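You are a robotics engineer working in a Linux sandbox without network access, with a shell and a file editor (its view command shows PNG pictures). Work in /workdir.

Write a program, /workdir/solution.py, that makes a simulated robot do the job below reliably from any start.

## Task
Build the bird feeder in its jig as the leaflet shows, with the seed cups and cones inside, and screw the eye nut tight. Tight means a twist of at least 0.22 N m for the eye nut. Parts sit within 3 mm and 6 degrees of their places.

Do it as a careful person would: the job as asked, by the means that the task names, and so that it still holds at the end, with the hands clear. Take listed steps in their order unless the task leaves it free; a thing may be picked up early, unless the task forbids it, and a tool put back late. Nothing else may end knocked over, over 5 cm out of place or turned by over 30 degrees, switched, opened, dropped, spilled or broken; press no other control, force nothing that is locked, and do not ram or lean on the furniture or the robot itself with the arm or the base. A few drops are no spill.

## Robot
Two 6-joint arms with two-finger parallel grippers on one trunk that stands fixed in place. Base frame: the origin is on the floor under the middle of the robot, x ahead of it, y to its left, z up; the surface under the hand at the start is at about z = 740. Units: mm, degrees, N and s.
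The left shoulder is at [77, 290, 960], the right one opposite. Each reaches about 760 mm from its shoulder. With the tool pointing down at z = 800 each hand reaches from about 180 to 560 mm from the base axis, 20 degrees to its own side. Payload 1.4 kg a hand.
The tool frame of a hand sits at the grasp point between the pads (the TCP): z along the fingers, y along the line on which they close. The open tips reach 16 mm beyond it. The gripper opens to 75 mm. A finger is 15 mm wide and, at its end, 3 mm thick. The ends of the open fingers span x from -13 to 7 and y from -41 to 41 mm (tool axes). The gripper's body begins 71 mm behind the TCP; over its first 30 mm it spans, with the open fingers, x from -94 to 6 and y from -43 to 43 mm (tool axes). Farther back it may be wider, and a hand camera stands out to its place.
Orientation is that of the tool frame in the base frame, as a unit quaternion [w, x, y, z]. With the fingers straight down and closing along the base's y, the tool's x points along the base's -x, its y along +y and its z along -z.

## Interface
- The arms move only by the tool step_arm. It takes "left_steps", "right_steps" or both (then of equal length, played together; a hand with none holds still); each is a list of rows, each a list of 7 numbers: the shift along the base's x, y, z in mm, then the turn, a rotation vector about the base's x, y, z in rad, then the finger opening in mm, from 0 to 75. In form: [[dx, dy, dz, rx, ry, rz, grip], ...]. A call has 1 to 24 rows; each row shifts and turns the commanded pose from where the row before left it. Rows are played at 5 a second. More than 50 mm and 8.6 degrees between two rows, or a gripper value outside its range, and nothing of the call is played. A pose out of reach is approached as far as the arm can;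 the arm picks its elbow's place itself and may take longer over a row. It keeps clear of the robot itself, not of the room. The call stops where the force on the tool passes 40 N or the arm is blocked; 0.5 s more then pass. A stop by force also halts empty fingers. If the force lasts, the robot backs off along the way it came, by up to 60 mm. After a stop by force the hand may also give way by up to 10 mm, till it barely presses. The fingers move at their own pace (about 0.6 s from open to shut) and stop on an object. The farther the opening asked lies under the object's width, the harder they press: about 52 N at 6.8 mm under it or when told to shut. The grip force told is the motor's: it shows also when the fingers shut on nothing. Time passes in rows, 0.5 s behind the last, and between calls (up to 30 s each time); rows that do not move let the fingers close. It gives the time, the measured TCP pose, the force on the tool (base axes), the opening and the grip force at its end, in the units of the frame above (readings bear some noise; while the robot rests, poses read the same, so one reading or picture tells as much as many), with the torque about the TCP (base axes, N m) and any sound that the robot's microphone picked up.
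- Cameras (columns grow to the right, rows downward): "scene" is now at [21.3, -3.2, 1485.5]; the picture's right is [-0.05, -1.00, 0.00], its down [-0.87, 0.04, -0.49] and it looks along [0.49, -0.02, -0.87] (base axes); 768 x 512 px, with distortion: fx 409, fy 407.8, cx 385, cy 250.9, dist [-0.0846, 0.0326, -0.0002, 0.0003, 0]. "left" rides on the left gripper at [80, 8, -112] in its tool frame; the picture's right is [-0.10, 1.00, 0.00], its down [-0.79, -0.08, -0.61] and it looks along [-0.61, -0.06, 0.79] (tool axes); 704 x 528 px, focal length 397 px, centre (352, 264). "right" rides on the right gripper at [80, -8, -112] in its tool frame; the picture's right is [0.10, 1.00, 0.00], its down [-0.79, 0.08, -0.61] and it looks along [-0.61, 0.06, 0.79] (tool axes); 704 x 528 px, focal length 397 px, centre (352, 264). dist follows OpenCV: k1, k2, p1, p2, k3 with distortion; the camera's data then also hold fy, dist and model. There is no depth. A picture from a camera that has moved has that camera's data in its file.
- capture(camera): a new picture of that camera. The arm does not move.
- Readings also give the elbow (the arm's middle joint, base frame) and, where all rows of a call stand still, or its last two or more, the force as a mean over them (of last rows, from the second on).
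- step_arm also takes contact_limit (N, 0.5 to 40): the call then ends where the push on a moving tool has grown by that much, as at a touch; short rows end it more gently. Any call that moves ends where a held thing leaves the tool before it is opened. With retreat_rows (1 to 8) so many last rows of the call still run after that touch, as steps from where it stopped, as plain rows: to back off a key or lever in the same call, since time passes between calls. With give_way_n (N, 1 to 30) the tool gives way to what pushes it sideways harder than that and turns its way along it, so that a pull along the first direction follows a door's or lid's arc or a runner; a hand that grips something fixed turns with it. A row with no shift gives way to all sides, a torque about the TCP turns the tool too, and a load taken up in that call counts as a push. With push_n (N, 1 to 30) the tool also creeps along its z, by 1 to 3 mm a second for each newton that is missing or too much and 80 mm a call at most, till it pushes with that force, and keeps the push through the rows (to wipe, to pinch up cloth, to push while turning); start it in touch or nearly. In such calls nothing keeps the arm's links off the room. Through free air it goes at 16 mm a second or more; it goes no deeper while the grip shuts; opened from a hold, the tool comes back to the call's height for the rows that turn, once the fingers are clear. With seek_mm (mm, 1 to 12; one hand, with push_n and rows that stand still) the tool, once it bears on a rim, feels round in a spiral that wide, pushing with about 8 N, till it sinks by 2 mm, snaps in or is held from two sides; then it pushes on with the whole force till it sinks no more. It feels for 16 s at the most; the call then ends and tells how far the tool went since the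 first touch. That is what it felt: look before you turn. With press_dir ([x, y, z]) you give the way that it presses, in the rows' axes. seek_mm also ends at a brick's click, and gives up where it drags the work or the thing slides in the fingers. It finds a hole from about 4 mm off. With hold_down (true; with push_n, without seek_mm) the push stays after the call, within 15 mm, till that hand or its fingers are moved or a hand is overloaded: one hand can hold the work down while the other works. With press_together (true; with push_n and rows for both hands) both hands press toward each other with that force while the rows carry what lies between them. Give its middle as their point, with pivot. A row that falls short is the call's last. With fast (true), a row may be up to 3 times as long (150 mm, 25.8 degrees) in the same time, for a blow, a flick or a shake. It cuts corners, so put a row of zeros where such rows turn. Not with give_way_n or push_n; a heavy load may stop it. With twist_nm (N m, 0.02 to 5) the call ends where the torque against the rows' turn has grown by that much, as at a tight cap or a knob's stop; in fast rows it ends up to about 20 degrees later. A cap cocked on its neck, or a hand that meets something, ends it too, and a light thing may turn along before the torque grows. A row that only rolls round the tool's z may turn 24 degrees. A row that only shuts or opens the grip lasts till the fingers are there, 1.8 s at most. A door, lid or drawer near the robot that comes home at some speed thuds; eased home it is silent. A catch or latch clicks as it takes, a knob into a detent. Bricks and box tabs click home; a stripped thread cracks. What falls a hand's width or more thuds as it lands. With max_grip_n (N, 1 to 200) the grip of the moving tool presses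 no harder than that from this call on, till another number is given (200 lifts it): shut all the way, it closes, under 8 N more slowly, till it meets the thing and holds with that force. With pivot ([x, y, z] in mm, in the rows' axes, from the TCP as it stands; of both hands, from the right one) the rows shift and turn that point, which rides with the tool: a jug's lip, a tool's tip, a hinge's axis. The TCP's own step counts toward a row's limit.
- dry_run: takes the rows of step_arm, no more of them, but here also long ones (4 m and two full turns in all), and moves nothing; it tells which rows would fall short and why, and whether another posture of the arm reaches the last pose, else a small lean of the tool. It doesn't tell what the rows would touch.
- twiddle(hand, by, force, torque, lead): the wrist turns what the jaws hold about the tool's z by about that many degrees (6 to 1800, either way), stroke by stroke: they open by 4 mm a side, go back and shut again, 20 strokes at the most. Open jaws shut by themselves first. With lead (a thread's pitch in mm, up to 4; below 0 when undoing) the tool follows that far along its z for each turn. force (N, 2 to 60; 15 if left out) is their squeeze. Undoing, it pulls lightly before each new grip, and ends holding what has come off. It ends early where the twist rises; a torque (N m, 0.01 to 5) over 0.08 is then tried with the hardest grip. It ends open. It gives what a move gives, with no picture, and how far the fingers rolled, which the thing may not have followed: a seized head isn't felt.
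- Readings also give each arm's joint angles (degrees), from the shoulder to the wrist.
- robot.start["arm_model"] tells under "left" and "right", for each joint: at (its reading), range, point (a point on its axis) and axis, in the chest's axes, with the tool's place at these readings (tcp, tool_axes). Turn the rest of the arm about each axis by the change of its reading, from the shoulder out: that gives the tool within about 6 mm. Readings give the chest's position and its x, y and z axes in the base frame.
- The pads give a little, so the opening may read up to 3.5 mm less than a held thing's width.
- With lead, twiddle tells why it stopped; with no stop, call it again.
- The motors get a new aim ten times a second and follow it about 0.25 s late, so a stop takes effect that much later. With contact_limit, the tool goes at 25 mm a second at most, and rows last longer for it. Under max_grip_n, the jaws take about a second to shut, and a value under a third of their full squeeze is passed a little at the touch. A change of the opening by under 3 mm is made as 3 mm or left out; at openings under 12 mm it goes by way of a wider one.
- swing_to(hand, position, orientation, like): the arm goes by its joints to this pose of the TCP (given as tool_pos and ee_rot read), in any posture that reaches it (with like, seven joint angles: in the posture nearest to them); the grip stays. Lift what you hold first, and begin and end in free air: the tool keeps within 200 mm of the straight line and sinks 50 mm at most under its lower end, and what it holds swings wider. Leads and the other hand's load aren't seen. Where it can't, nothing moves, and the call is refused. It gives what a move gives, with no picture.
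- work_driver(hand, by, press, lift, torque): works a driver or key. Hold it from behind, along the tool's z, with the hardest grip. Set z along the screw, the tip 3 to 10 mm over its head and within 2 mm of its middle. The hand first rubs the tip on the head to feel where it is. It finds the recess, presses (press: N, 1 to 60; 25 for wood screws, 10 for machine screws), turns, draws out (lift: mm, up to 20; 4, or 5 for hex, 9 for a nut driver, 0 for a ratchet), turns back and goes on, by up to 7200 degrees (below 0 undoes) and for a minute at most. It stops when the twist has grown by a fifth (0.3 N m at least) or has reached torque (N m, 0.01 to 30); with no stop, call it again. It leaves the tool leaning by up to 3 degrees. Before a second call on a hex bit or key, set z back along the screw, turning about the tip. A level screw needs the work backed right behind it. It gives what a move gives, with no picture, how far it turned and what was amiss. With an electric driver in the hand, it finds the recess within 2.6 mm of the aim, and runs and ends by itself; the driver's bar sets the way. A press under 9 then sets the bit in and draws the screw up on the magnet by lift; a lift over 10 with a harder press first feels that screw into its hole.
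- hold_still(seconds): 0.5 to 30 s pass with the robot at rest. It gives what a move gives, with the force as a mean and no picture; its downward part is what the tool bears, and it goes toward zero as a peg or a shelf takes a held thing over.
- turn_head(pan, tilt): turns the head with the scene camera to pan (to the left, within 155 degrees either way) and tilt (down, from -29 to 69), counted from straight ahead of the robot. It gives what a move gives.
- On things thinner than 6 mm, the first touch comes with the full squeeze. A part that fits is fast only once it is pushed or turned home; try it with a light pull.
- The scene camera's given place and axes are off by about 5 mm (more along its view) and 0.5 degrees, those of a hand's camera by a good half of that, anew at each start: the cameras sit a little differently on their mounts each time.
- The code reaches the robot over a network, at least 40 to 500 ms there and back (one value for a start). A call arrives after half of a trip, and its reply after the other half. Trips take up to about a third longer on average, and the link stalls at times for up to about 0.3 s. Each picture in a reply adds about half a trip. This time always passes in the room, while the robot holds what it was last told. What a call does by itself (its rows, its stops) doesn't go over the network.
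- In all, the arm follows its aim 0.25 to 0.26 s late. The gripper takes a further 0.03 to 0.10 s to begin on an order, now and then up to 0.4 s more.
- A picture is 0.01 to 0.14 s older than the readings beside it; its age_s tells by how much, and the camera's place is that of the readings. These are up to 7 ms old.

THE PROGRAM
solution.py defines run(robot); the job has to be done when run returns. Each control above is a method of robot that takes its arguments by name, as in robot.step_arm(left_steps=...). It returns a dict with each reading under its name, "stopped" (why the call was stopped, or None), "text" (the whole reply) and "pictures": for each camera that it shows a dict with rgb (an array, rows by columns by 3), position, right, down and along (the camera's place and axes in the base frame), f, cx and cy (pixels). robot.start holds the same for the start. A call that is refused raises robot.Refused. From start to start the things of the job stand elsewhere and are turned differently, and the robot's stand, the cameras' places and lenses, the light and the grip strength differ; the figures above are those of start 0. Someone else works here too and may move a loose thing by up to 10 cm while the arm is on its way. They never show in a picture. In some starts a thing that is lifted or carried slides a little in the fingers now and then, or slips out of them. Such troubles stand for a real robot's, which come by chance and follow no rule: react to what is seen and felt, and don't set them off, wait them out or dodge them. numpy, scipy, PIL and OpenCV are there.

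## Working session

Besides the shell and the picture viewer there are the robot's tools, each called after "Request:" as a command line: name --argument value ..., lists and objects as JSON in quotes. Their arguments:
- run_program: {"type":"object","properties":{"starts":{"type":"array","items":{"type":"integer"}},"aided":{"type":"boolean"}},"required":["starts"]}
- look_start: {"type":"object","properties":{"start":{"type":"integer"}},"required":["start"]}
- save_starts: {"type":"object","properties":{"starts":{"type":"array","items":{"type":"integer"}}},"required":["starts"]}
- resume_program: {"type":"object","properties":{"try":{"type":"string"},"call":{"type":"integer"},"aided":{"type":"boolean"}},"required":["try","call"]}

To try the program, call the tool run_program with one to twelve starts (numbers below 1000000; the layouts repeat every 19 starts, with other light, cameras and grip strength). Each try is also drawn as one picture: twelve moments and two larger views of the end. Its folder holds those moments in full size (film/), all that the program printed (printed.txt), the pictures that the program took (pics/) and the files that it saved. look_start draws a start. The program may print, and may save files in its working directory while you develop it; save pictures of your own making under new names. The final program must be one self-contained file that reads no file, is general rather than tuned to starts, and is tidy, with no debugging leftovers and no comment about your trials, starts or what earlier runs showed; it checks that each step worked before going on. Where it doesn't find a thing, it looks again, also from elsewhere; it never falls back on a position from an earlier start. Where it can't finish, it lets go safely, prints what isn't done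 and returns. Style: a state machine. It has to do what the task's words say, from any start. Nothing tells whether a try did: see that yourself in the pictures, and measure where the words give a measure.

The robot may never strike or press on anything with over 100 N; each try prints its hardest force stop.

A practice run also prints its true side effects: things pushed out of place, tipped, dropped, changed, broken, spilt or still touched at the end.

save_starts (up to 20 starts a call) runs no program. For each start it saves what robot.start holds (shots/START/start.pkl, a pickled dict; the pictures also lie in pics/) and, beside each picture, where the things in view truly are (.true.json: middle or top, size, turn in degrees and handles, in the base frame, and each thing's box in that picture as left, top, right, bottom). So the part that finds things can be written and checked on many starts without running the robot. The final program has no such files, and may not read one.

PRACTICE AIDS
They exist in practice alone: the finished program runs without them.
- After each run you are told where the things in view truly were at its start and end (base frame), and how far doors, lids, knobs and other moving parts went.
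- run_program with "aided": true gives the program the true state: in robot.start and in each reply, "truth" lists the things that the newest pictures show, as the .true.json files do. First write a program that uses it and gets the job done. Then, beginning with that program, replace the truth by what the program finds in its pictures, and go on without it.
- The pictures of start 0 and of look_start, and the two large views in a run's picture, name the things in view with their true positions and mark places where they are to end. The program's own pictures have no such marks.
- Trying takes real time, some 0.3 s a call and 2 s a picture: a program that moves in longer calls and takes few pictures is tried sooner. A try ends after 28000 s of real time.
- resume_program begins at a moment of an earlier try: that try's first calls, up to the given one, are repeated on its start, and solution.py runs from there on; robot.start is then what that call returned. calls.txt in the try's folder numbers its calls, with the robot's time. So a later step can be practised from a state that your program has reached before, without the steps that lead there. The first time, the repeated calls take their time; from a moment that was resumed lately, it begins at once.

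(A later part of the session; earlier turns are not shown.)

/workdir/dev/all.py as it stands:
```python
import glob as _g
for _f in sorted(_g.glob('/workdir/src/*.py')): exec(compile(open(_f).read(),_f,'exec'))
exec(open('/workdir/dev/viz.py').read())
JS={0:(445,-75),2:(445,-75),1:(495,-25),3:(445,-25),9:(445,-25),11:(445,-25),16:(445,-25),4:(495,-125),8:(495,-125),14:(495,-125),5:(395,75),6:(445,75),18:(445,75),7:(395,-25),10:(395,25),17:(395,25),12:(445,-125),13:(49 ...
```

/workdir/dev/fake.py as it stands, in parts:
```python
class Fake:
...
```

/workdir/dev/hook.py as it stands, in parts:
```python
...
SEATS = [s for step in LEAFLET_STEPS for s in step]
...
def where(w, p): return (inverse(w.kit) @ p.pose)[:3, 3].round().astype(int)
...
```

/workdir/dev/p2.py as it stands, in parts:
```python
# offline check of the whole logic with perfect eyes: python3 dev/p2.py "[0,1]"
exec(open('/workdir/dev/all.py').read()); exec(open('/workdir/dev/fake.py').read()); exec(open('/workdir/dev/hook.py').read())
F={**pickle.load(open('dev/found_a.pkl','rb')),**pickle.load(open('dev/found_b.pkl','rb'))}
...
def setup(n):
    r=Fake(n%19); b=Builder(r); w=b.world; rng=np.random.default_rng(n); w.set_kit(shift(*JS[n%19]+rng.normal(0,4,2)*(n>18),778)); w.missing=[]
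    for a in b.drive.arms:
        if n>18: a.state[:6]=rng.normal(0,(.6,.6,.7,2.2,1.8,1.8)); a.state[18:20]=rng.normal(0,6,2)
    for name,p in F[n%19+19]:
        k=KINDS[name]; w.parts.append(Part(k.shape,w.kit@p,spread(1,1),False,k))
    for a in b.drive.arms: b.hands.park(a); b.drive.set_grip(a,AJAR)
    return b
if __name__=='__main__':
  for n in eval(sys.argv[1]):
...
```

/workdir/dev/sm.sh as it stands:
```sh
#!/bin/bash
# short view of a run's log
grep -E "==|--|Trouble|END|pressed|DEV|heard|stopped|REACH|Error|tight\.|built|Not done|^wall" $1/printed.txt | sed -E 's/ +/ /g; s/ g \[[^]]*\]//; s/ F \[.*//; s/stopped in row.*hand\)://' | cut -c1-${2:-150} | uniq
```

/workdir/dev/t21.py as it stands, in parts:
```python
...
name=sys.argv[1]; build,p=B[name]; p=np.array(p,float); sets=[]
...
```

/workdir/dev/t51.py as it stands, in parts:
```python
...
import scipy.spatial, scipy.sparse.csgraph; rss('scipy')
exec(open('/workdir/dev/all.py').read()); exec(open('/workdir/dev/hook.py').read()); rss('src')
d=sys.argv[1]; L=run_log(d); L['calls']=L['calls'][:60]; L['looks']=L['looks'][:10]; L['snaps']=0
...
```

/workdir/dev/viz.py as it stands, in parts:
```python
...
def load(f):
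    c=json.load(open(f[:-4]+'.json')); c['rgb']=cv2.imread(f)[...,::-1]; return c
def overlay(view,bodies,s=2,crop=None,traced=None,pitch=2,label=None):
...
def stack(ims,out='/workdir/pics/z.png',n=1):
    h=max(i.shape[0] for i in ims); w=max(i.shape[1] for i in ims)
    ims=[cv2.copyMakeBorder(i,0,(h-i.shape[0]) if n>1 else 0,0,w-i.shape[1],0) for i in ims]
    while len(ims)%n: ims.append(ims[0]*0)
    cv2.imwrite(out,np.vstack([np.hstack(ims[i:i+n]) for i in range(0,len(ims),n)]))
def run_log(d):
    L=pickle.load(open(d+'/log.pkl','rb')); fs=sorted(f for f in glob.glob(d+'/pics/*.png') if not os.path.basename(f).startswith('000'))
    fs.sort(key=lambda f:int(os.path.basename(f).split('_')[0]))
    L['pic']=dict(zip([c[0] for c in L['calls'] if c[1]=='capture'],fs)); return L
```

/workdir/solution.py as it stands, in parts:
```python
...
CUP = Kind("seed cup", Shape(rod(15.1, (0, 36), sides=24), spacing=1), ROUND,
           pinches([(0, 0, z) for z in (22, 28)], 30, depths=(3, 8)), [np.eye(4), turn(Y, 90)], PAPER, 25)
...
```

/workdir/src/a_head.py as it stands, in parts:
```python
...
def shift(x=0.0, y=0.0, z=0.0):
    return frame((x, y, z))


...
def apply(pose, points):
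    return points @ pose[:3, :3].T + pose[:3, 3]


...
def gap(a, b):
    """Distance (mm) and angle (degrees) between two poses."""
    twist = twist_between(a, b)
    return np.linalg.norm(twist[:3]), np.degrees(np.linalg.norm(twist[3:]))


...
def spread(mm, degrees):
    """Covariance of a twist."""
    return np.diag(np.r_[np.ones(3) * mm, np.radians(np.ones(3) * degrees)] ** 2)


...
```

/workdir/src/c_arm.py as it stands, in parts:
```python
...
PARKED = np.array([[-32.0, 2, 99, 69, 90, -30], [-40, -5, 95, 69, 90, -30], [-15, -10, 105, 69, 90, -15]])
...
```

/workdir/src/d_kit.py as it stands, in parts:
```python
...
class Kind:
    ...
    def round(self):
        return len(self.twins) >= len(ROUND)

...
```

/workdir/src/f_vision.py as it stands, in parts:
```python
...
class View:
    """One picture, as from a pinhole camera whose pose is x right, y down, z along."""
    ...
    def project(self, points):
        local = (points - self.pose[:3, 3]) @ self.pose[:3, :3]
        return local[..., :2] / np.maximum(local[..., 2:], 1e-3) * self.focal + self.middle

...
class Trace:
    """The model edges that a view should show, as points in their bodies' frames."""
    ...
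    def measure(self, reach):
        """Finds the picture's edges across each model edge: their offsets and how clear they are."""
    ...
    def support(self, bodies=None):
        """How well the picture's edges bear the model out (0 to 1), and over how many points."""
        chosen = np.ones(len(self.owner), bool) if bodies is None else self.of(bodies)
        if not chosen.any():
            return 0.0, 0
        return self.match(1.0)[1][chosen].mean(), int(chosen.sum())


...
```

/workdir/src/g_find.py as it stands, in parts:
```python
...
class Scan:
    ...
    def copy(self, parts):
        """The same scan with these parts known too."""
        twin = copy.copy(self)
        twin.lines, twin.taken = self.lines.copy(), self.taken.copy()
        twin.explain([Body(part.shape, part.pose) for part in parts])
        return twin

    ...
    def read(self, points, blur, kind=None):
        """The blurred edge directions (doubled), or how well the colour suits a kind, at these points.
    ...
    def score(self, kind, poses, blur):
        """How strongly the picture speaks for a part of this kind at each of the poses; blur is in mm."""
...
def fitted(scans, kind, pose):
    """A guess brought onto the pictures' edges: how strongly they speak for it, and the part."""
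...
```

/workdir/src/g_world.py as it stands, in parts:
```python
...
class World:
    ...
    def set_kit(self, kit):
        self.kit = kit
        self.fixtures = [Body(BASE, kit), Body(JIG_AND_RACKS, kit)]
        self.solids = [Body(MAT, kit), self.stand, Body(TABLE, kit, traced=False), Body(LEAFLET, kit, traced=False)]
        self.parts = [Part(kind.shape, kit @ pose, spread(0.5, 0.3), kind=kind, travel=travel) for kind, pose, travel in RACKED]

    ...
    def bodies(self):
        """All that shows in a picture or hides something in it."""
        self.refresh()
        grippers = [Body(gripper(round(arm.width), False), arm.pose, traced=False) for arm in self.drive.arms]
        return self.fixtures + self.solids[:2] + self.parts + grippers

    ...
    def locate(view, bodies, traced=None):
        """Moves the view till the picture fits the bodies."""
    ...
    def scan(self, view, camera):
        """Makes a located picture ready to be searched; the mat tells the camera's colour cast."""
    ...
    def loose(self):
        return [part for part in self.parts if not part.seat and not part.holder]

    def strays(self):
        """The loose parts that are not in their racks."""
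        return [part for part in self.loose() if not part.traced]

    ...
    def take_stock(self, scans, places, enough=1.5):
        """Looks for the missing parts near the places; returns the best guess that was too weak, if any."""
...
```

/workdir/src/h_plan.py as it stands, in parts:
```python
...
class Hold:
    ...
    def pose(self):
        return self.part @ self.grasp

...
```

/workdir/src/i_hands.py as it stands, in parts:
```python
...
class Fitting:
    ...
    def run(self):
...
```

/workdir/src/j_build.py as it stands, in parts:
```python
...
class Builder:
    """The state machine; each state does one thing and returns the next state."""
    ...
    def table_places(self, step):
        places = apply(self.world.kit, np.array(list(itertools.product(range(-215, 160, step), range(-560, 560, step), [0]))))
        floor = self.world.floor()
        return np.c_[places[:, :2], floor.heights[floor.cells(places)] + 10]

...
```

```bash
cd /workdir; export OMP_NUM_THREADS=1; cat > dev/t52.py <<'E'
# survey again from the logged views of a run
exec(open('/workdir/dev/all.py').read()); exec(open('/workdir/dev/hook.py').read()); exec(open('/workdir/dev/fake.py').read())
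import re
def scans_of(d):
    L=run_log(d); first=min(L['snaps']) if L['snaps'] else 99; first=sorted(n for n in L['snaps'] if n>20)[0]
    b=Builder(Fake(1)); w=b.world; looks=[k for k in L['looks'] if k['views'][0][0]<=first]; w.set_kit(looks[0]['kit'])
    def arms(k):
        for a in b.drive.arms: a.q,_,a.width,a.mount,a.state=k['arms'][a.hand]
    n=[c[0] for c in L['calls'] if c[1]=='capture' and c[2]['camera']=='scene' and c[0]<looks[0]['views'][0][0]][-1]
    arms(looks[0])
    for a in b.drive.arms: a.q=PARKED[0]
    v=View(load(L['pic'][n])); v.cov=spread(8,1.5); w.locate(v,w.bodies()); scans=[w.scan(v,'scene')]
    for k in looks:
        arms(k); n,cam,pose=k['views'][0]; v=View(load(L['pic'][n])); v.pose=pose; scans.append(w.scan(v,cam))
    return b,scans,L,first
if __name__=='__main__':
  for d in sys.argv[1:]:
    try: b,scans,L,first=scans_of(d)
    except Exception as e: print(d,'skip',repr(e)[:60]); continue
    t=time.time(); w=b.world; w.take_stock(scans,b.table_places(5))
    old=[p for p in pickle.loads(L['snaps'][first])['parts'] if not p['traced']]; out=[]
    for p in w.strays():
        o=min((o for o in old if o['kind']==p.kind.name),key=lambda o:gap(o['pose'],p.pose)[0]); 
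        dd=np.linalg.norm(apply(o['pose'],p.shape.centre)-apply(p.pose,p.shape.centre))
        out.append('%s %.1f/%.1f d%.0f'%(p.kind.name[-4:],p.score,o.get('score',0),dd))
    print(d[-7:],len(scans),'; '.join(out),[k.name for k in w.missing],'%.0fs'%(time.time()-t),flush=True)
E
ls -d runs/02[1-5]* | head -40 > /tmp/l; (python dev/t52.py $(sed -n 'p;n' /tmp/l) > /tmp/o1 & python dev/t52.py $(sed -n 'n;p' /tmp/l) > /tmp/o2; wait); cat /tmp/o1 /tmp/o2 | grep -v skip
```

```text
tart108 5 beam 4.7/4.9 d0;  cup 4.4/4.3 d0; oard 4.3/4.1 d0; acer 3.6/3.5 d0; cone 2.9/3.1 d1;  cup 2.4/2.5 d0; cone 2.4/2.5 d2;  nut 2.2/2.3 d1 [] 7s
tart116 6 oard 5.4/5.7 d0; beam 5.2/3.4 d1;  nut 4.0/2.4 d3; acer 2.7/3.0 d1; cone 2.7/2.9 d1;  cup 2.7/2.9 d1; cone 2.5/2.8 d1;  cup 2.2/1.6 d14 [] 8s
```

```bash
cd /workdir; export OMP_NUM_THREADS=1; sed -i 's/^def flook.*/def flook(self,arms,part=None,hoped=()):\n    self.refresh()\n    if part: part.cov=spread(.1,.1)\n    return True\nWorld.sort_ends=lambda *a:True/' dev/p2.py; cat > dev/p7.py <<'E'
__name__='x'; exec(open('/workdir/dev/p6.py').read())
n=int(sys.argv[1]); b=setup(n); upto=int(sys.argv[2])
for s in SEATS[:4]:
    p=next(p for p in b.world.loose() if p.kind is s.kind); p.seat=s; p.pose=b.world.kit@s.pose
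print([(p.kind.name,where(b.world,p),round(np.degrees(np.arccos(p.pose[2,2])))) for p in b.world.strays()], b.world.kit[:3,3])
seats=Builder.open_seats; Builder.open_seats=lambda self:[s for s in seats(self) if SEATS.index(s)<=upto]
Builder.reach_nut=lambda self:None; Builder.MOST_TROUBLES=1
b.run(b.choose)
E
python dev/p7.py 45 5 2>&1 | cut -c1-330; grep -n -B3 -A8 "no way was found for the arm" runs/025_start116/printed.txt | cut -c1-200 | grep -v look
```

```text
[('cone', array([-121,  -82,  -30]), 1), ('cone', array([-188, -391,  -30]), 2), ('eye nut', array([-115, -355,  -28]), 0), ('ridge beam', array([  19, -405,  -16]), 4), ('ridge board', array([-64, 474, -37]), 1), ('seed cup', array([-59, 397, -30]), 2), ('seed cup', array([  32, -225,   -2]), 90), ('spacer', array([-115, -257, 
   == take seed cup [-59 397 -30] for 4 call 4 cost 3.5 left g [ 0.5  0.  36. ] z [-0.  -0.2 -1. ] [-0.1 -0.2 -1. ] stop 0 sl 22  2s
   -- fit seed cup [-60 397   3] for 4 call 11 cost 2.7 left g [ 0.4  0.2 35.6] z [-0.  -0.2 -1. ] [-0.1 -0.1 -1. ] stop 0 sl 21  0s
Put in: seed cup.
Trouble: no way was found to take the seed cup.
Trouble: no way was found to take the seed cup.
Not done: put in the seed cup; tighten the eye nut.
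216-   END   [ 1.4  0.8 -0.5] tilt [-1.2  1.2 -0. ] F [-0.4 -0.7 -0.2]
217-Put in: cone.
218-   == take cone [-182   83  -29] for 7 call 417 cost 1.7 right g [-1.3  0.  26. ] z [ 0. -0. -1.] [-0.  0. -1.] stop 0 sl 16  1s
219:Trouble: no way was found for the arm.
224-   survey [('board', 5.7, 40, 437, -28, 7), (' beam', 3.4, 41, -358, -8, 1), ('pacer', 3.0, -55, -406, -25, 0), ('cone', 2.8, -182, 83, -29, 1), ('e nut', 2.4, 34, -425, -27, 106)] missing [] 0s
225-   == take cone [-182   83  -29] for 7 call 431 cost 3.1 left g [ 2.1  0.  22. ] z [ 0. -0. -1.] [-0. -0. -1.] stop 0 sl 17  1s
```

```bash
cd /workdir; export OMP_NUM_THREADS=1; dev/sm.sh runs/025_start116 | sed -n '13,48p' | cut -c1-140; python - <<'E'
import pickle,numpy as np
F={**pickle.load(open('dev/found_a.pkl','rb')),**pickle.load(open('dev/found_b.pkl','rb'))}
for n in range(19,38): print(n%19,'; '.join('%s %d,%d,%d/%d'%(a[-4:],*p[:3,3],np.degrees(np.arccos(p[2,2].clip(-1,1)))) for a,p in F[n]))
E
```

```text
 == take seed cup [-90 467 -23] for 4 call 143 cost 16.1 left z [ 0. 0. -1.] [-0. -0. -1.] stop 0 sl 25 RELAY 18s
 -- set_down seed cup [-88 469 7] for 4 call 152 cost 14.5 left z [-0. -0. -1.] [-0. -0. -1.] stop 0 sl 24 RELAY 10s
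 == take seed cup [-145 358 -15] for 4 call 164 cost 10.0 left z [ 0. -0.5 -0.8] [-0.2 -0.8 -0.5] stop 0 sl 24 0s
 -- set_down seed cup [-144 367 5] for 4 call 177 cost 7.2 left z [ 0. -0.5 -0.9] [-0. -0.7 -0.7] stop 0 sl 39 RELAY 22s
 == take seed cup [-152 4 -28] for 4 call 189 cost 3.4 right z [-0.1 0.1 -1. ] [-0. 0.2 -1. ] stop 0 sl 22 5s
 -- fit seed cup [-152 3 2] for 4 call 200 cost 3.4 right z [-0.1 0.1 -1. ] [-0.1 0.2 -1. ] stop 0 sl 15 0s
 END [-0.7 -1.2 -2.7] tilt [-0. -4.6 -0. ]
Trouble: the seed cup is not quite in its seat.
 == take seed cup [ 33 -1 -12] for 4 call 246 cost 10.0 right z [ 0. 0.2 -1. ] [-0. 0.2 -1. ] stop 0 sl 22 3s
 -- fit seed cup [ 27 -19 123] for 4 call 257 cost 3.8 right z [ 0. 0.2 -1. ] [-0.1 0.2 -1. ] stop 0 sl 22 0s
 END [ 0.2 -1. -2.5] tilt [2.6 0.6 0. ]
Trouble: the seed cup is not quite in its seat.
 == take seed cup [ 32 -1 -12] for 4 call 300 cost 9.5 right z [-0.1 0.1 -1. ] [-0. 0.2 -1. ] stop 0 sl 22 1s
 -- set_down seed cup [48 -6 83] for 4 call 312 cost 2.4 right z [ 0.1 0.3 -1. ] [ 0. 0.2 -1. ] stop 0 sl 43 0s
 == take seed cup [-162 -342 -28] for 4 call 323 cost 6.7 right z [ 0. 0.2 -1. ] [-0. 0.2 -1. ] stop 0 sl 22 1s
 -- fit seed cup [-161 -344 1] for 4 call 332 cost 4.0 right z [ 0. 0.2 -1. ] [-0. 0.2 -1. ] stop 0 sl 22 0s
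 END [-0.5 -1.9 -2.2] tilt [ 2.7 -1.2 0. ]
 == take seed cup [-169 450 -38] for 5 call 356 cost 4.9 left z [-0.3 0.2 -0.9] [ 0.3 0.2 -0.9] stop 0 sl 19 3s
 -- fit seed cup [-166 451 -6] for 5 call 367 cost 5.7 left z [-0.3 0.2 -0.9] [ 0.3 0.2 -0.9] stop 0 sl 19 0s
 END [ 0.2 0.3 -1.3] tilt [ 0.3 -0.2 -0. ]
 == take cone [-160 -104 -30] for 6 call 385 cost 1.8 right z [ 0.1 -0.1 -1. ] [ 0.1 -0.2 -1. ] stop 0 sl 29 2s
 -- fit cone [-160 -108 2] for 6 call 397 cost 0.9 right z [ 0.1 -0.1 -1. ] [ 0.1 -0.1 -1. ] stop 0 sl 30 0s
 END [ 1.4 0.8 -0.5] tilt [-1.2 1.2 -0. ]
 == take cone [-182 83 -29] for 7 call 417 cost 1.7 right z [ 0. -0. -1.] [-0. 0. -1.] stop 0 sl 16 1s
Trouble: no way was found for the arm.
 == take cone [-182 83 -29] for 7 call 431 cost 3.1 left z [ 0. -0. -1.] [-0. -0. -1.] stop 0 sl 17 1s
 -- fit cone [-181 80 -2] for 7 call 441 cost 2.3 left z [-0. 0. -1.] [ 0. 0. -1.] stop 0 sl 17 0s
 END [0.8 1.7 0.2] tilt [-2.1 2.2 0. ]
 == take gable [ 40 -150 -14] for 8 call 461 cost 1.4 right z [ 0.3 0. -0.9] [ 0.3 0. -0.9] stop 0 sl 32 1s
 -- fit gable [ 41 -150 27] for 8 call 472 cost 0.6 right z [ 0.3 -0. -0.9] [ 0.3 -0. -0.9] stop 0 sl 31 0s
 END [-0.1 0.5 -1. -0.1 0.7 -1. ] tilt [-0. -0. -0.2]
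 == take gable [ 40 -200 -14] for 9 call 501 cost 0.8 right z [ 0.3 0. -0.9] [ 0.3 0. -0.9] stop 0 sl 47 0s
 -- fit gable [ 43 -200 27] for 9 call 510 cost 0.5 right z [ 0.3 0. -0.9] [ 0.3 0. -0.9] stop 0 sl 47 0s
 END [-0.5 0.3 -0.2 -0.5 0.2 -0.2] tilt [-0.1 -0.1 0.1]
 == take side rail [ 40 -255 -7] for 10 call 538 cost 3.4 right z [ 0.3 0. -0.9] [-0. 0.3 -0.9] stop 0 sl 24 3s
 -- fit side rail [ 44 -255 28] for 10 call 547 cost 2.1 right z [ 0.4 -0. -0.9] [-0. 0.3 -0.9] stop 0 sl 23 0s
0 cone -168,-232,-29/1; cone -167,-374,-30/0;  nut 6,-439,-25/104; beam 40,-360,-8/10; oard -6,464,-26/21;  cup -169,311,-31/2;  cup -160,472,-38/0; acer -105,-355,-24/0
1 cone -66,-186,-31/1; cone -154,77,-29/1;  nut 25,-443,-21/95; beam 40,-358,-7/0; oard -18,451,-33/3;  cup -122,2,-29/0;  cup -142,400,-29/1; acer -45,-391,-24/1
2 cone -159,-104,-31/0; cone -181,82,-28/1;  nut 32,-424,-25/105; beam 40,-360,-8/11; oard 40,437,-28/6;  cup -89,467,-22/92;  cup -173,461,-39/1; acer -54,-406,-24/1
3 cone -89,-132,-30/1; cone -131,-50,-29/2;  nut -158,-389,-14/104; beam 20,-401,-19/6; oard 72,452,-32/3;  cup 0,484,-37/2;  cup -145,49,-29/0; acer -145,-434,-32/0
4 cone -129,-7,-28/2; cone -175,-101,-31/1;  nut -142,-309,-15/104; beam 40,-358,-8/0; oard 97,400,-24/5;  cup -149,309,-30/1;  cup -174,484,-38/1; acer 30,-441,-32/0
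5 cone -170,-66,-30/1; cone -156,51,-29/0;  nut -28,-428,-25/105; beam 40,-360,-8/11; oard 120,439,-38/1;  cup -149,369,-29/2;  cup -74,485,-38/1; acer -136,-269,-23/2
6 cone 114,-92,-29/0; cone -105,-189,-30/1;  nut 58,-432,-19/104; beam 40,-358,-7/0; oard 12,453,-28/18;  cup 145,456,-37/2;  cup -205,353,-39/0; acer -60,-437,-32/0
7 cone -121,-81,-30/1; cone -188,-391,-30/1;  nut -115,-354,-28/0; beam 19,-404,-16/3; oard -63,473,-36/0;  cup -59,396,-29/1;  cup 31,-225,-1/89; acer -115,-257,-23/1
8 cone -153,-84,-30/0; cone -117,77,-29/0;  nut -148,-239,-16/106; beam 81,-386,-18/2; oard -58,392,-21/2;  cup -11,495,-36/2;  cup -74,508,-36/2; acer -51,-402,-25/1
9 cone -172,-247,-30/2; cone -101,-467,-38/1;  nut -122,-336,-17/108; beam 12,-405,-22/91; oard 29,447,-30/17;  cup -131,100,-29/0;  cup -185,368,-29/1; acer -85,-292,-23/0
10 cone -130,14,-29/0; cone -132,-218,-31/0;  nut -155,-468,-22/102; beam 40,-358,-7/0; oard 39,382,-21/0;  cup -27,499,-38/1;  cup -151,468,-24/93; acer -163,-317,-23/4
11 cone -69,-212,-31/1; cone -207,-150,-37/1;  nut -41,-419,-18/100; beam 40,-358,-8/0; oard -105,445,-34/2;  cup 46,480,-36/2;  cup -208,84,-38/1; acer -111,-438,-32/0
12 cone -206,-207,-37/1; cone -210,42,-39/1;  nut -10,-435,-27/92; beam 41,-361,-8/12; oard -39,458,-33/3;  cup 81,472,-37/2;  cup -138,476,-37/0; acer -93,-401,-24/0
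13 cone -146,-131,-30/1; cone -184,-64,-30/2;  nut -138,-424,-20/93; beam 58,-381,-11/4; oard 39,382,-21/0;  cup -20,470,-37/1;  cup -131,474,-38/3; acer -86,-286,-23/0
14 cone -140,14,-28/1; cone -99,-469,-38/1;  nut -159,-371,-17/102; beam 79,-409,-18/1; oard -187,368,-33/14;  cup -123,333,-30/2;  cup -70,461,-37/0; acer -160,-275,-23/0
15 cone 110,82,-30/1; cone -148,-236,-30/1;  nut -22,-454,-28/99; beam 41,-360,-8/11; oard 48,384,-17/167;  cup 27,484,-37/1;  cup -212,58,-22/90; acer -92,-422,-27/89
16 cone -114,-133,-30/1; cone -179,-51,-30/1;  nut -101,-380,-12/107; beam 41,-360,-9/11; oard 39,382,-21/1;  cup -93,466,-36/2;  cup -11,457,-37/2; acer -18,-393,-24/0
17 cone -137,-49,-31/0; cone -174,-291,-31/2;  nut -127,-408,-16/105; beam 41,-360,-8/11; oard 101,450,-33/3;  cup -75,484,-38/0;  cup -130,78,-29/0; acer -29,-429,-32/0
18 cone -147,-64,-30/1; cone -206,-337,-36/0;  nut -25,-389,-11/107; beam 40,-357,-7/0; oard 31,451,-34/15;  cup -144,321,-29/2;  cup -167,480,-38/0; acer 1,-437,-32/0
```

```bash
cd /workdir; export OMP_NUM_THREADS=1; cat > dev/t53.py <<'E'
__name__='x'; exec(open('/workdir/dev/t52.py').read())
b,scans,L,first=scans_of('runs/025_start116'); w=b.world; w.take_stock(scans,b.table_places(5))
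false=[p for p in w.strays() if p.kind is CUP][-1]; true=w.kit@shift(-169,450,-38); ims=[]
sc=[s.copy([p for p in w.loose() if p is not false]) for s in scans]
for pose in (false.pose,true):
    s,p=fitted(sc,CUP,pose); print(s,where(w,p),[round(float(x.score(CUP,p.pose[None],1.2)[0]),2) for x in sc],[np.round(Trace(x.view,[*x.bodies,p],[p],2).measure(3).support(),2) for x in sc])
    for x in scans:
        c=x.view.project(apply(p.pose,CUP.shape.centre)).astype(int).clip(55,x.view.size-55); ims.append(overlay(x.view,[p],2,(c[0]-55,c[1]-55,c[0]+55,c[1]+55),pitch=1.5))
stack(ims,n=6)
E
python dev/t53.py
```

```text
2.1525232832245194 [  -4 -225   -2] [-0.18, 0.0, 0.0, 0.34, 0.92, 1.17] [array([ 0.15, 18.  ]), array([0., 0.]), array([0., 0.]), array([ 0.35, 60.  ]), array([ 0.33, 98.  ]), array([  0.33, 152.  ])]
-0.7997037840178063 [-169  449  -38] [-0.01, -0.3, 0.0, 0.0, 0.0, 0.0] [array([ 0.21, 32.  ]), array([ 0.16, 92.  ]), array([0., 0.]), array([0., 0.]), array([0., 0.]), array([0., 0.])]
```

View /workdir/pics/z.png

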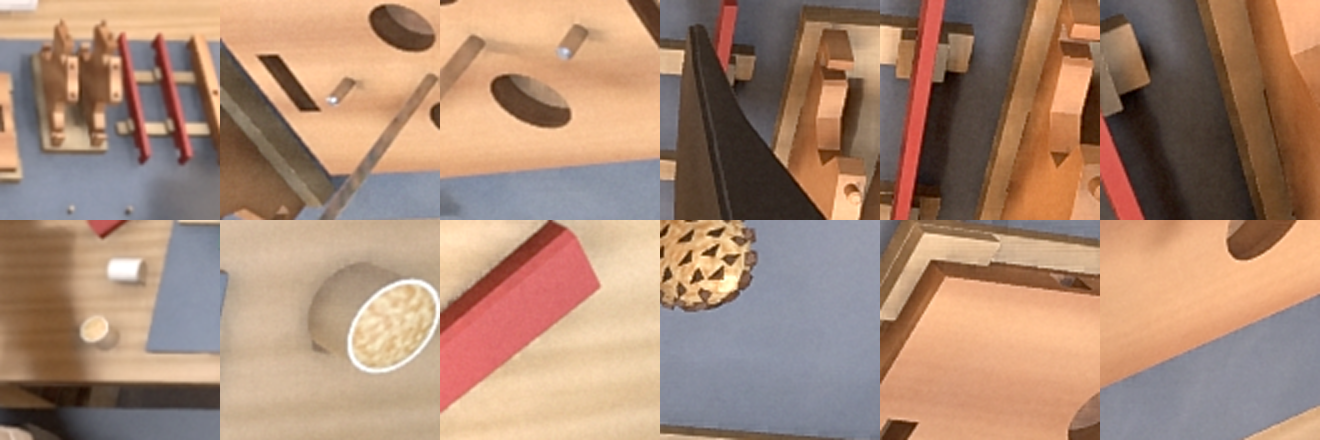

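```bash
cd /workdir && ls && wc -l src/*.py && cat src/g_find.py
```

```text
__pycache__
bak
dev
pics
runs
shots
solution.py
src
start0
survey
   102 src/a_head.py
   169 src/b_shapes.py
   123 src/c_arm.py
   195 src/d_kit.py
   201 src/e_drive.py
   246 src/f_vision.py
   303 src/g_find.py
   277 src/g_world.py
   376 src/h_plan.py
   460 src/i_hands.py
   320 src/j_build.py
  2772 total


# ---------------------------------------------------------------- finding loose parts

@dataclass(eq=False)
class Part(Body):
    """A part of the kit.

    It is free after the travel against the way; it has a seat once it is in, and a holder while it is carried.
    """
    kind: Kind = None
    travel: float = 0.0
    way: tuple = (0, 0, -1)
    seat: Seat = None
    holder: Arm = None
    in_hand: np.ndarray = None
    gripped: np.ndarray = None
    width: float = 0.0

    def grip(self, arm, in_hand):
        self.holder, self.width, self.traced, self.in_hand, self.gripped = arm, arm.width, False, in_hand, in_hand

    def turn_round(self, flip):
        self.pose = self.pose @ flip
        if self.holder:
            self.in_hand, self.gripped = self.in_hand @ flip, self.gripped @ flip

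    def expect_in_hand(self, tool):
        """Sets where the part is to be expected in the tool; it can slide along the pads and pivot on them, and little else."""
        strayed = twist_between(np.eye(4), self.in_hand @ inverse(self.gripped))
        self.pose = tool @ nudged(np.eye(4), strayed * (1, 0.5, 1, 0.5, 1, 0.5)) @ self.gripped
        rows = lever(self.pose[:3, 3] - tool[:3, 3]) @ np.kron(np.eye(2), tool[:3, :3])
        self.cov = rows @ spread((1.4, 0.45, 1.4), (0.9, 2, 0.9)) @ rows.T


def likeness(features, tones):
    return np.max([np.exp(-0.5 * (((features - np.float32(mean)) / np.float32(size)) ** 2).sum(-1)) for mean, size in tones], axis=0)


def tone_features(view):
    logs = np.log(cv2.GaussianBlur(np.float32(view.rgb), (0, 0), 0.8) + 8)
    light = logs.mean(2)
    busy = cv2.GaussianBlur(abs(light - cv2.GaussianBlur(light, (0, 0), 2)), (0, 0), 2)
    return np.dstack([logs[..., 0] - logs[..., 1], logs[..., 1] - logs[..., 2], busy])


class Scan:
    """What a located picture shows besides the bodies that are known."""

    def __init__(self, view, tint):
        self.view, self.bodies = view, []
        features = tone_features(view) - tint
        plain = 0.7 * likeness(features, BACKGROUND) + 0.16
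        self.suits = {tones: np.int8(60 * np.log((likeness(features, tones) + 0.1) / plain)) for tones in TONES}
        angles = 2 * np.pi * np.arange(View.BINS) / View.BINS
        lines = np.einsum("khw,kc->hwc", view.edge_map(0.5), np.float32([np.cos(angles), np.sin(angles)]).T)
        self.lines = np.int8((lines / 3.6).round().clip(-127, 127))
        self.depth = np.full(view.size[::-1], 9999, np.int16)
        self.taken = np.zeros(view.size[::-1], bool)
        view.drop_blurred_maps()

    def copy(self, parts):
        """The same scan with these parts known too."""
        twin = copy.copy(self)
        twin.lines, twin.taken = self.lines.copy(), self.taken.copy()
        twin.explain([Body(part.shape, part.pose) for part in parts])
        return twin

    def explain(self, bodies):
        """Takes these bodies' edges and colours out of what is to be searched."""
        view, eye = self.view, self.view.pose[:3, 3]
        self.bodies = self.bodies + bodies
        columns, rows = np.meshgrid(*[np.arange(1.5, size, 4) for size in view.size])
        rays, depth = view.rays(np.c_[columns.ravel(), rows.ravel()]), np.full(columns.size, 9999.0)
        for body in bodies:
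            if body.shape is not MAT:
                near, axes = rays_near(eye, rays, apply(body.pose, body.shape.centre), body.shape.radius), body.pose[:3, :3]
                depth[near] = np.minimum(depth[near], body.shape.cast((eye - body.pose[:3, 3]) @ axes, rays[near] @ axes))
        depth = cv2.resize(np.int16(depth).reshape(columns.shape), view.size, interpolation=cv2.INTER_NEAREST)
        self.depth = np.minimum(self.depth, depth)
        self.taken |= cv2.dilate(np.uint8(depth < 9999), np.ones((5, 5))) > 0
        known = np.zeros(view.size[::-1], np.uint8)
        column, row = Trace(view, self.bodies, [body for body in bodies if body.traced], 1).pixels.round().astype(int).T
        known[row, column] = 1
        self.lines[cv2.dilate(known, np.ones((5, 5))) > 0] = 0

    def sharpness(self, points):
        """In how many pixels a square millimetre shows at each of the points."""
        pixels, depth = self.view.project(points), np.linalg.norm(points - self.view.pose[:3, 3], axis=1)
        column, row = pixels.astype(int).clip(0, self.view.size - 1).T
        return self.view.inside(pixels, 15) * (depth < self.depth[row, column] + 4) * (self.view.focal[0] / depth) ** 2

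    def read(self, points, blur, kind=None):
        """The blurred edge directions (doubled), or how well the colour suits a kind, at these points.

        The points are n x 3 x m, in the camera's frame. Also returns whether each can be seen, and its place in the picture.
        """
        view = self.view
        flat = points[:, :2] / np.maximum(points[:, 2:], 1)
        column, row = ((flat[:, k] * float(view.focal[k]) + float(view.middle[k]) + 0.5).clip(0, view.size[k] - 1).astype(np.int32)
                       for k in (0, 1))
        seen = ((column > 1) & (column < view.size[0] - 2) & (row > 1) & (row < view.size[1] - 2)
                & (np.sqrt((points ** 2).sum(1)) < self.depth[row, column] + 4))
        top, left = (max(each.min(initial=500) - 3 * blur, 0) for each in (row, column))
        window = np.s_[top:row.max(initial=top) + 3 * blur, left:column.max(initial=left) + 3 * blur]
        if kind:
            layer = np.minimum(self.suits[kind.tones][window] / np.float32(120), ~self.taken[window])
        else:
            layer = self.lines[window] * np.float32(blur ** 0.7 / 100)
        return cv2.GaussianBlur(layer, (0, 0), blur)[row - top, column - left], seen, flat

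    def score(self, kind, poses, blur):
        """How strongly the picture speaks for a part of this kind at each of the poses; blur is in mm."""
        if len(poses) > 1000:
            return np.concatenate([self.score(kind, some, blur) for some in np.array_split(poses, 2)])
        place, direction, first, second, smooth, inner = kind.template
        local = (inverse(self.view.pose) @ poses).astype(np.float32)
        axes, origin = local[:, :3, :3], local[:, :3, 3:]
        scale = self.view.focal[0] / max(self.view.pose[2, 3] - TABLE_HEIGHT, 150) / 1.15
        blur = max(round(blur * scale), 1)
        values, seen, _ = self.read(axes @ inner.T.astype(np.float32) + origin, blur, kind)
        scores = (values * seen).mean(1)
        rows = np.flatnonzero(seen.any(1))
        axes, origin = axes[rows], origin[rows]
        eye = -(origin.transpose(0, 2, 1) @ axes)[:, 0]
        facing = [(eye @ normal.T - (place * normal).sum(1)) / np.linalg.norm(eye, axis=1, keepdims=True) for normal in (first, second)]
        shown = np.where(smooth, abs(facing[0] + facing[1]) < 0.55, np.where(facing[0] * facing[1] < 0, 1, 0.4 * (facing[0] > 0)))
        values, seen, flat = self.read(axes @ place.T + origin, blur)
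        heading = axes @ direction.T
        dx, dy = (heading[:, k] - flat[:, k] * heading[:, 2] for k in (0, 1))
        length = np.sqrt(dx * dx + dy * dy) + 1e-6
        agreement = (values[..., 0] * (dx * dx - dy * dy) + values[..., 1] * 2 * dx * dy) / length * np.where(smooth, 1, -1)
        scores[rows] += 1.5 * (shown * seen * (agreement - 0.12 * length)).sum(1) / (shown * length).sum(1)
        return scores * min(scale, 1.0) ** 0.5


class Floor:
    """The heights of the table and of what is known to lie on it."""

    def __init__(self, kit, bodies):
        self.corner = kit[:2, 3] - (320, 800)
        cells = self.corner + 4 * np.stack(np.meshgrid(range(200), range(400), indexing="ij"), -1)
        on_mat = MAT.distance(apply(inverse(kit), np.c_[cells.reshape(-1, 2), np.full(80000, kit[2, 3] + MAT_TOP - 1)])) < 0
        self.heights = np.where(on_mat, MAT_TOP, TABLE_TOP).reshape(200, 400) + kit[2, 3]
        for body in bodies:
            points = apply(body.pose, body.shape.skin)
            np.maximum.at(self.heights, self.cells(points), points[:, 2])

    def cells(self, points):
        return tuple(((points[..., k] - self.corner[k]) / 4).round().astype(int).clip(0, size - 1) for k, size in enumerate((200, 400)))

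    def settle(self, kind, rest, places, headings):
        """The poses in which a part comes to rest on what lies under it."""
        poses = np.tile(np.eye(4), (len(places), 1, 1))
        poses[:, :3, :3] = Rotation.from_rotvec(np.outer(headings, Z)).as_matrix()
        poses[:, :2, 3] = places[:, :2]
        lying = rest @ shift(*-kind.shape.centre)
        skin = apply(lying, kind.shape.skin)
        under = skin[skin[:, 2] < skin[:, 2].min() + 3]
        under = under[np.linspace(0, len(under) - 1, 40).astype(int)]
        heights = self.heights[self.cells(under @ poses[:, :3, :3].transpose(0, 2, 1) + poses[:, None, :3, 3])] - under[:, 2]
        slopes = np.linspace(-0.2, 0.2, 17) if kind.long else np.zeros(1)
        lifts = (heights[:, None] - slopes[:, None] * under[:, 0]).max(2) + 4 * abs(slopes)
        poses[:, 2, 3] = lifts.min(1) - 4 * abs(slopes[lifts.argmin(1)])
        poses[:, :3, :3] = poses[:, :3, :3] @ Rotation.from_rotvec(np.outer(-slopes[lifts.argmin(1)], Y)).as_matrix()
        return poses @ lying

    def lay_flat(self, part):
        """Sets a part that seems to lie on level ground exactly on it; returns whether it does."""
        kind, middle = part.kind, apply(part.pose, part.shape.centre)
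        heights = self.heights[self.cells(apply(part.pose, part.shape.skin))]
        up = max((part.pose[:3, :3] @ (rest @ twin)[2, :3] for rest in kind.rests for twin in kind.twins), key=lambda up: up[2])
        pose = nudged(part.pose, lever(part.pose[:3, 3] - middle) @ np.r_[0, 0, 0, np.cross(up, Z)])
        above = apply(pose, part.shape.corners)[:, 2].min() - heights.min()
        flat = np.percentile(heights, 90) < heights.min() + 1 and abs(above) < 6 and up[2] > (0.99 if kind.long else 0.96)
        if flat:
            part.pose = moved(pose, -above * Z)
        return flat

    def free_places(self, kind, rests, kit):
        """Poses in which a part can be laid on the mat well away from all else, each with a cost."""
        level = self.heights - kit[2, 3] - MAT_TOP
        to_things, to_edge = (4 * cv2.distanceTransform(np.uint8(free), cv2.DIST_L2, 5) for free in (level < 1, level > -1))
        grid = apply(kit, np.array(list(itertools.product(range(-175, 140, 15), range(-390, 400, 15), [0]))))
        found = []
        for rank, rest in enumerate(rests):
            lying = rest @ shift(*-kind.shape.centre)
            skin = apply(lying, kind.shape.skin)
            rim = skin[ConvexHull(skin[:, :2]).vertices]
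            rim = np.vstack([rim[::len(rim) // 12 + 1] * share for share in (1, 0.75, 0.5, 0.25)])
            for heading in (0,) if kind.round and not rank else range(0, 360, 30):
                cells = self.cells(grid[:, None] + apply(turn(Z, heading), rim))
                spare = np.minimum(to_things[cells].min(1), 8 * to_edge[cells].min(1))
                costs = np.where(spare > 18, 8 * np.exp(-spare / 30) + 3 * (rank > 0), np.inf)
                while costs.min() < np.inf:
                    x, y, _ = grid[costs.argmin()]
                    found.append((costs.min(), shift(x, y, kit[2, 3] + MAT_TOP - skin[:, 2].min()) @ turn(Z, heading) @ lying))
                    costs[np.linalg.norm(grid[:, :2] - (x, y), axis=1) < (40 if kind.round and not rank else 150)] = np.inf
        return found


def resting_doubt(kind, pose):
    """The covariance of a part's pose when it was found lying there."""
    long = kind.long
    axis = np.outer(pose[:3, 0], pose[:3, 0]) * long
    cov = np.diag(np.r_[3, 3, 1.5 + 2 * long, np.radians([2, 2, 10 - 7 * long])] ** 2)
    cov[3:, 3:] += axis * np.radians(9) ** 2
    return cov


def guesses(scans, floor, kind, rest, places):
    """The likeliest poses for a part that lies in this way with its middle near one of the places, each with its score."""
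    middles = np.c_[places[:, :2], floor.heights[floor.cells(places)] + np.ptp(apply(rest, kind.shape.skin)[:, 2]) / 2]
    appeal = np.zeros(len(places))
    for scan in scans:
        values, seen, _ = scan.read(apply(inverse(scan.view.pose), middles).T[None], 3, kind)
        appeal += (seen * values)[0]
    spots = middles[np.argsort(-appeal - 0.25 * RNG.gumbel(size=len(appeal)))[:500]]
    spots = np.repeat(spots, 8 if kind.long else 4, 0)
    headings = RNG.uniform(0, 2 * np.pi, len(spots))
    for blur in (5, 4, 3, 2, 1.5, 1.5):
        poses = floor.settle(kind, rest, spots, headings)
        scores = sum(scan.score(kind, poses, blur) for scan in scans)
        order, best = np.argsort(-scores), []
        while len(order) and len(best) < 20:
            near = np.linalg.norm(spots[order, :2] - spots[order[0], :2], axis=1) < 0.6 * kind.shape.radius + 8
            best += list(np.resize(order[near][:4], 4))
            order = order[~near]
        draws = RNG.standard_normal((25 * len(best), 4)) * (np.arange(25 * len(best))[:, None] % 25 > 0)
        spots, headings = np.repeat(spots[best], 25, 0), np.repeat(headings[best], 25)
        spots[:, :2] += blur * (0.7 * draws[:, :2] + 0.03 * kind.shape.radius * draws[:, 3:] * np.c_[np.cos(headings), np.sin(headings)])
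        headings += draws[:, 2] * blur / kind.shape.radius * RNG.choice((1, 1, 5), len(spots))
    return [(scores[k], poses[k]) for k in best[::4]]


def fitted(scans, kind, pose):
    """A guess brought onto the pictures' edges: how strongly they speak for it, and the part."""
    part = Part(kind.shape, pose, resting_doubt(kind, pose), False, kind)
    for widths in ((2.5, 1.8, 1.3), (1.3, 1, 1)):
        traces = [Trace(scan.view, [*scan.bodies, part], [part], 2) for scan in scans]
        cov = adjust(traces, [part], widths, priors={part: pose})[part]
    part.cov = cov + spread(1, 1.5)
    shares, counts = np.array([trace.support() for trace in traces]).T
    scores = [scan.score(kind, part.pose[None], 1.2)[0] for scan in scans]
    return sum(scores) + 2 * (shares - 0.35) @ counts / max(counts.max(), 1), part


def speckle(view, pose):
    """How much the colour of a small patch at this pose varies in both directions, as that of seeds does but not a shadow's."""
    grid = np.stack(np.meshgrid(*[np.arange(-8, 8.1, 0.5)] * 2, [0]), -1)[:, :, 0]
    logs = np.log(view.sample(np.float32(view.rgb), view.project(apply(pose, grid))) + 8)
    tone = cv2.GaussianBlur(logs[..., 2] - logs[..., 0], (0, 0), 1.4)
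    bends = np.array([np.gradient(slope) for slope in np.gradient(tone)]).T[3:-3, 3:-3]
    return 1000 * np.median(abs(np.linalg.eigvalsh(bends)).min(-1))


def edge_fits(scans, floor, kind, centre, rest, headings):
    """The poses near this centre in which a part's exact edges fit best, the best first."""
    options = []
    for heading in headings:
        pose = floor.settle(kind, rest, centre[None], np.array([heading]))[0]
        body, middle = Body(kind.shape, pose, resting_doubt(kind, pose)), apply(pose, kind.shape.centre)
        traces = [Trace(scan.view, [*scan.bodies, body], [body], 2) for scan in scans]
        twist = search(traces, [body], middle, lever(middle - pose[:3, 3]) @ body.cov @ lever(middle - pose[:3, 3]).T + spread((4, 4, 1), 0), 400)
        body.pose = nudged(pose, lever(pose[:3, 3] - middle) @ twist)
        adjust(traces, [body], (2, 1.4, 1, 1))
        shares, counts = np.array([trace.support() for trace in traces]).T
        options.append((shares @ counts / max(counts.sum(), 1), body.pose))
    return [pose for _, pose in sorted(options, key=lambda option: -option[0])]


def odd_roll(part):
    """How unusually a long part lies, from 0 (flat on a face) to 1 (upside down)."""
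    up = np.abs(part.pose[2, 1:3])
    return 1.0 if part.pose[2, 2] < -0.7 and part.kind is not SLAT else up.min()


def refound(scans, lost):
    """The score and the part that the pictures show best near where one was last known to be."""
    body = Body(lost.shape, lost.pose)
    traces = [Trace(scan.view, [*scan.bodies, body], [body], 2) for scan in scans]
    score, part = fitted(scans, lost.kind, nudged(lost.pose, search(traces, [body], lost.pose[:3, 3], spread(5, 5))))
    part.travel, part.way = lost.travel, lost.way
    return score, part


def best_guess(scans, floor, kind, places, lost):
    """The score and the part of this kind that the pictures show best, near the places or near one that was lost."""
    found = sorted((guess for rest in kind.rests for guess in guesses(scans, floor, kind, rest, places)), key=lambda guess: -guess[0])
    fits = sorted((fitted(scans, kind, pose) for _, pose in found[:16 if kind is NUT else 6]), key=lambda fit: -fit[0])
    centres = np.array([apply(part.pose, kind.shape.centre) for _, part in fits])
    if kind is NUT:
        apart = [centre for k, centre in enumerate(centres) if (np.linalg.norm(centres[:k] - centre, axis=1) > 12).all()]
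        fits += [fitted(scans, kind, pose) for centre in apart[:4] for rest in kind.rests
                 for pose in edge_fits(scans, floor, kind, centre, rest, np.radians(range(0, 360, 24)))[:3]]
    elif kind.long:
        heading = np.arctan2(*fits[0][1].pose[1::-1, 0])
        fits += [fitted(scans, kind, pose) for rest in kind.rests for pose in edge_fits(scans, floor, kind, centres[0], rest, [heading] * 3)]
    score, part = max(fits, key=lambda fit: fit[0] * (1 - 0.25 * kind.long * odd_roll(fit[1])))
    score, part = max([(score, part)] + [refound(scans, each) for each in lost if each.kind is kind], key=lambda fit: fit[0])
    for scan in scans:
        scan.view.drop_blurred_maps()
    return score, part
```

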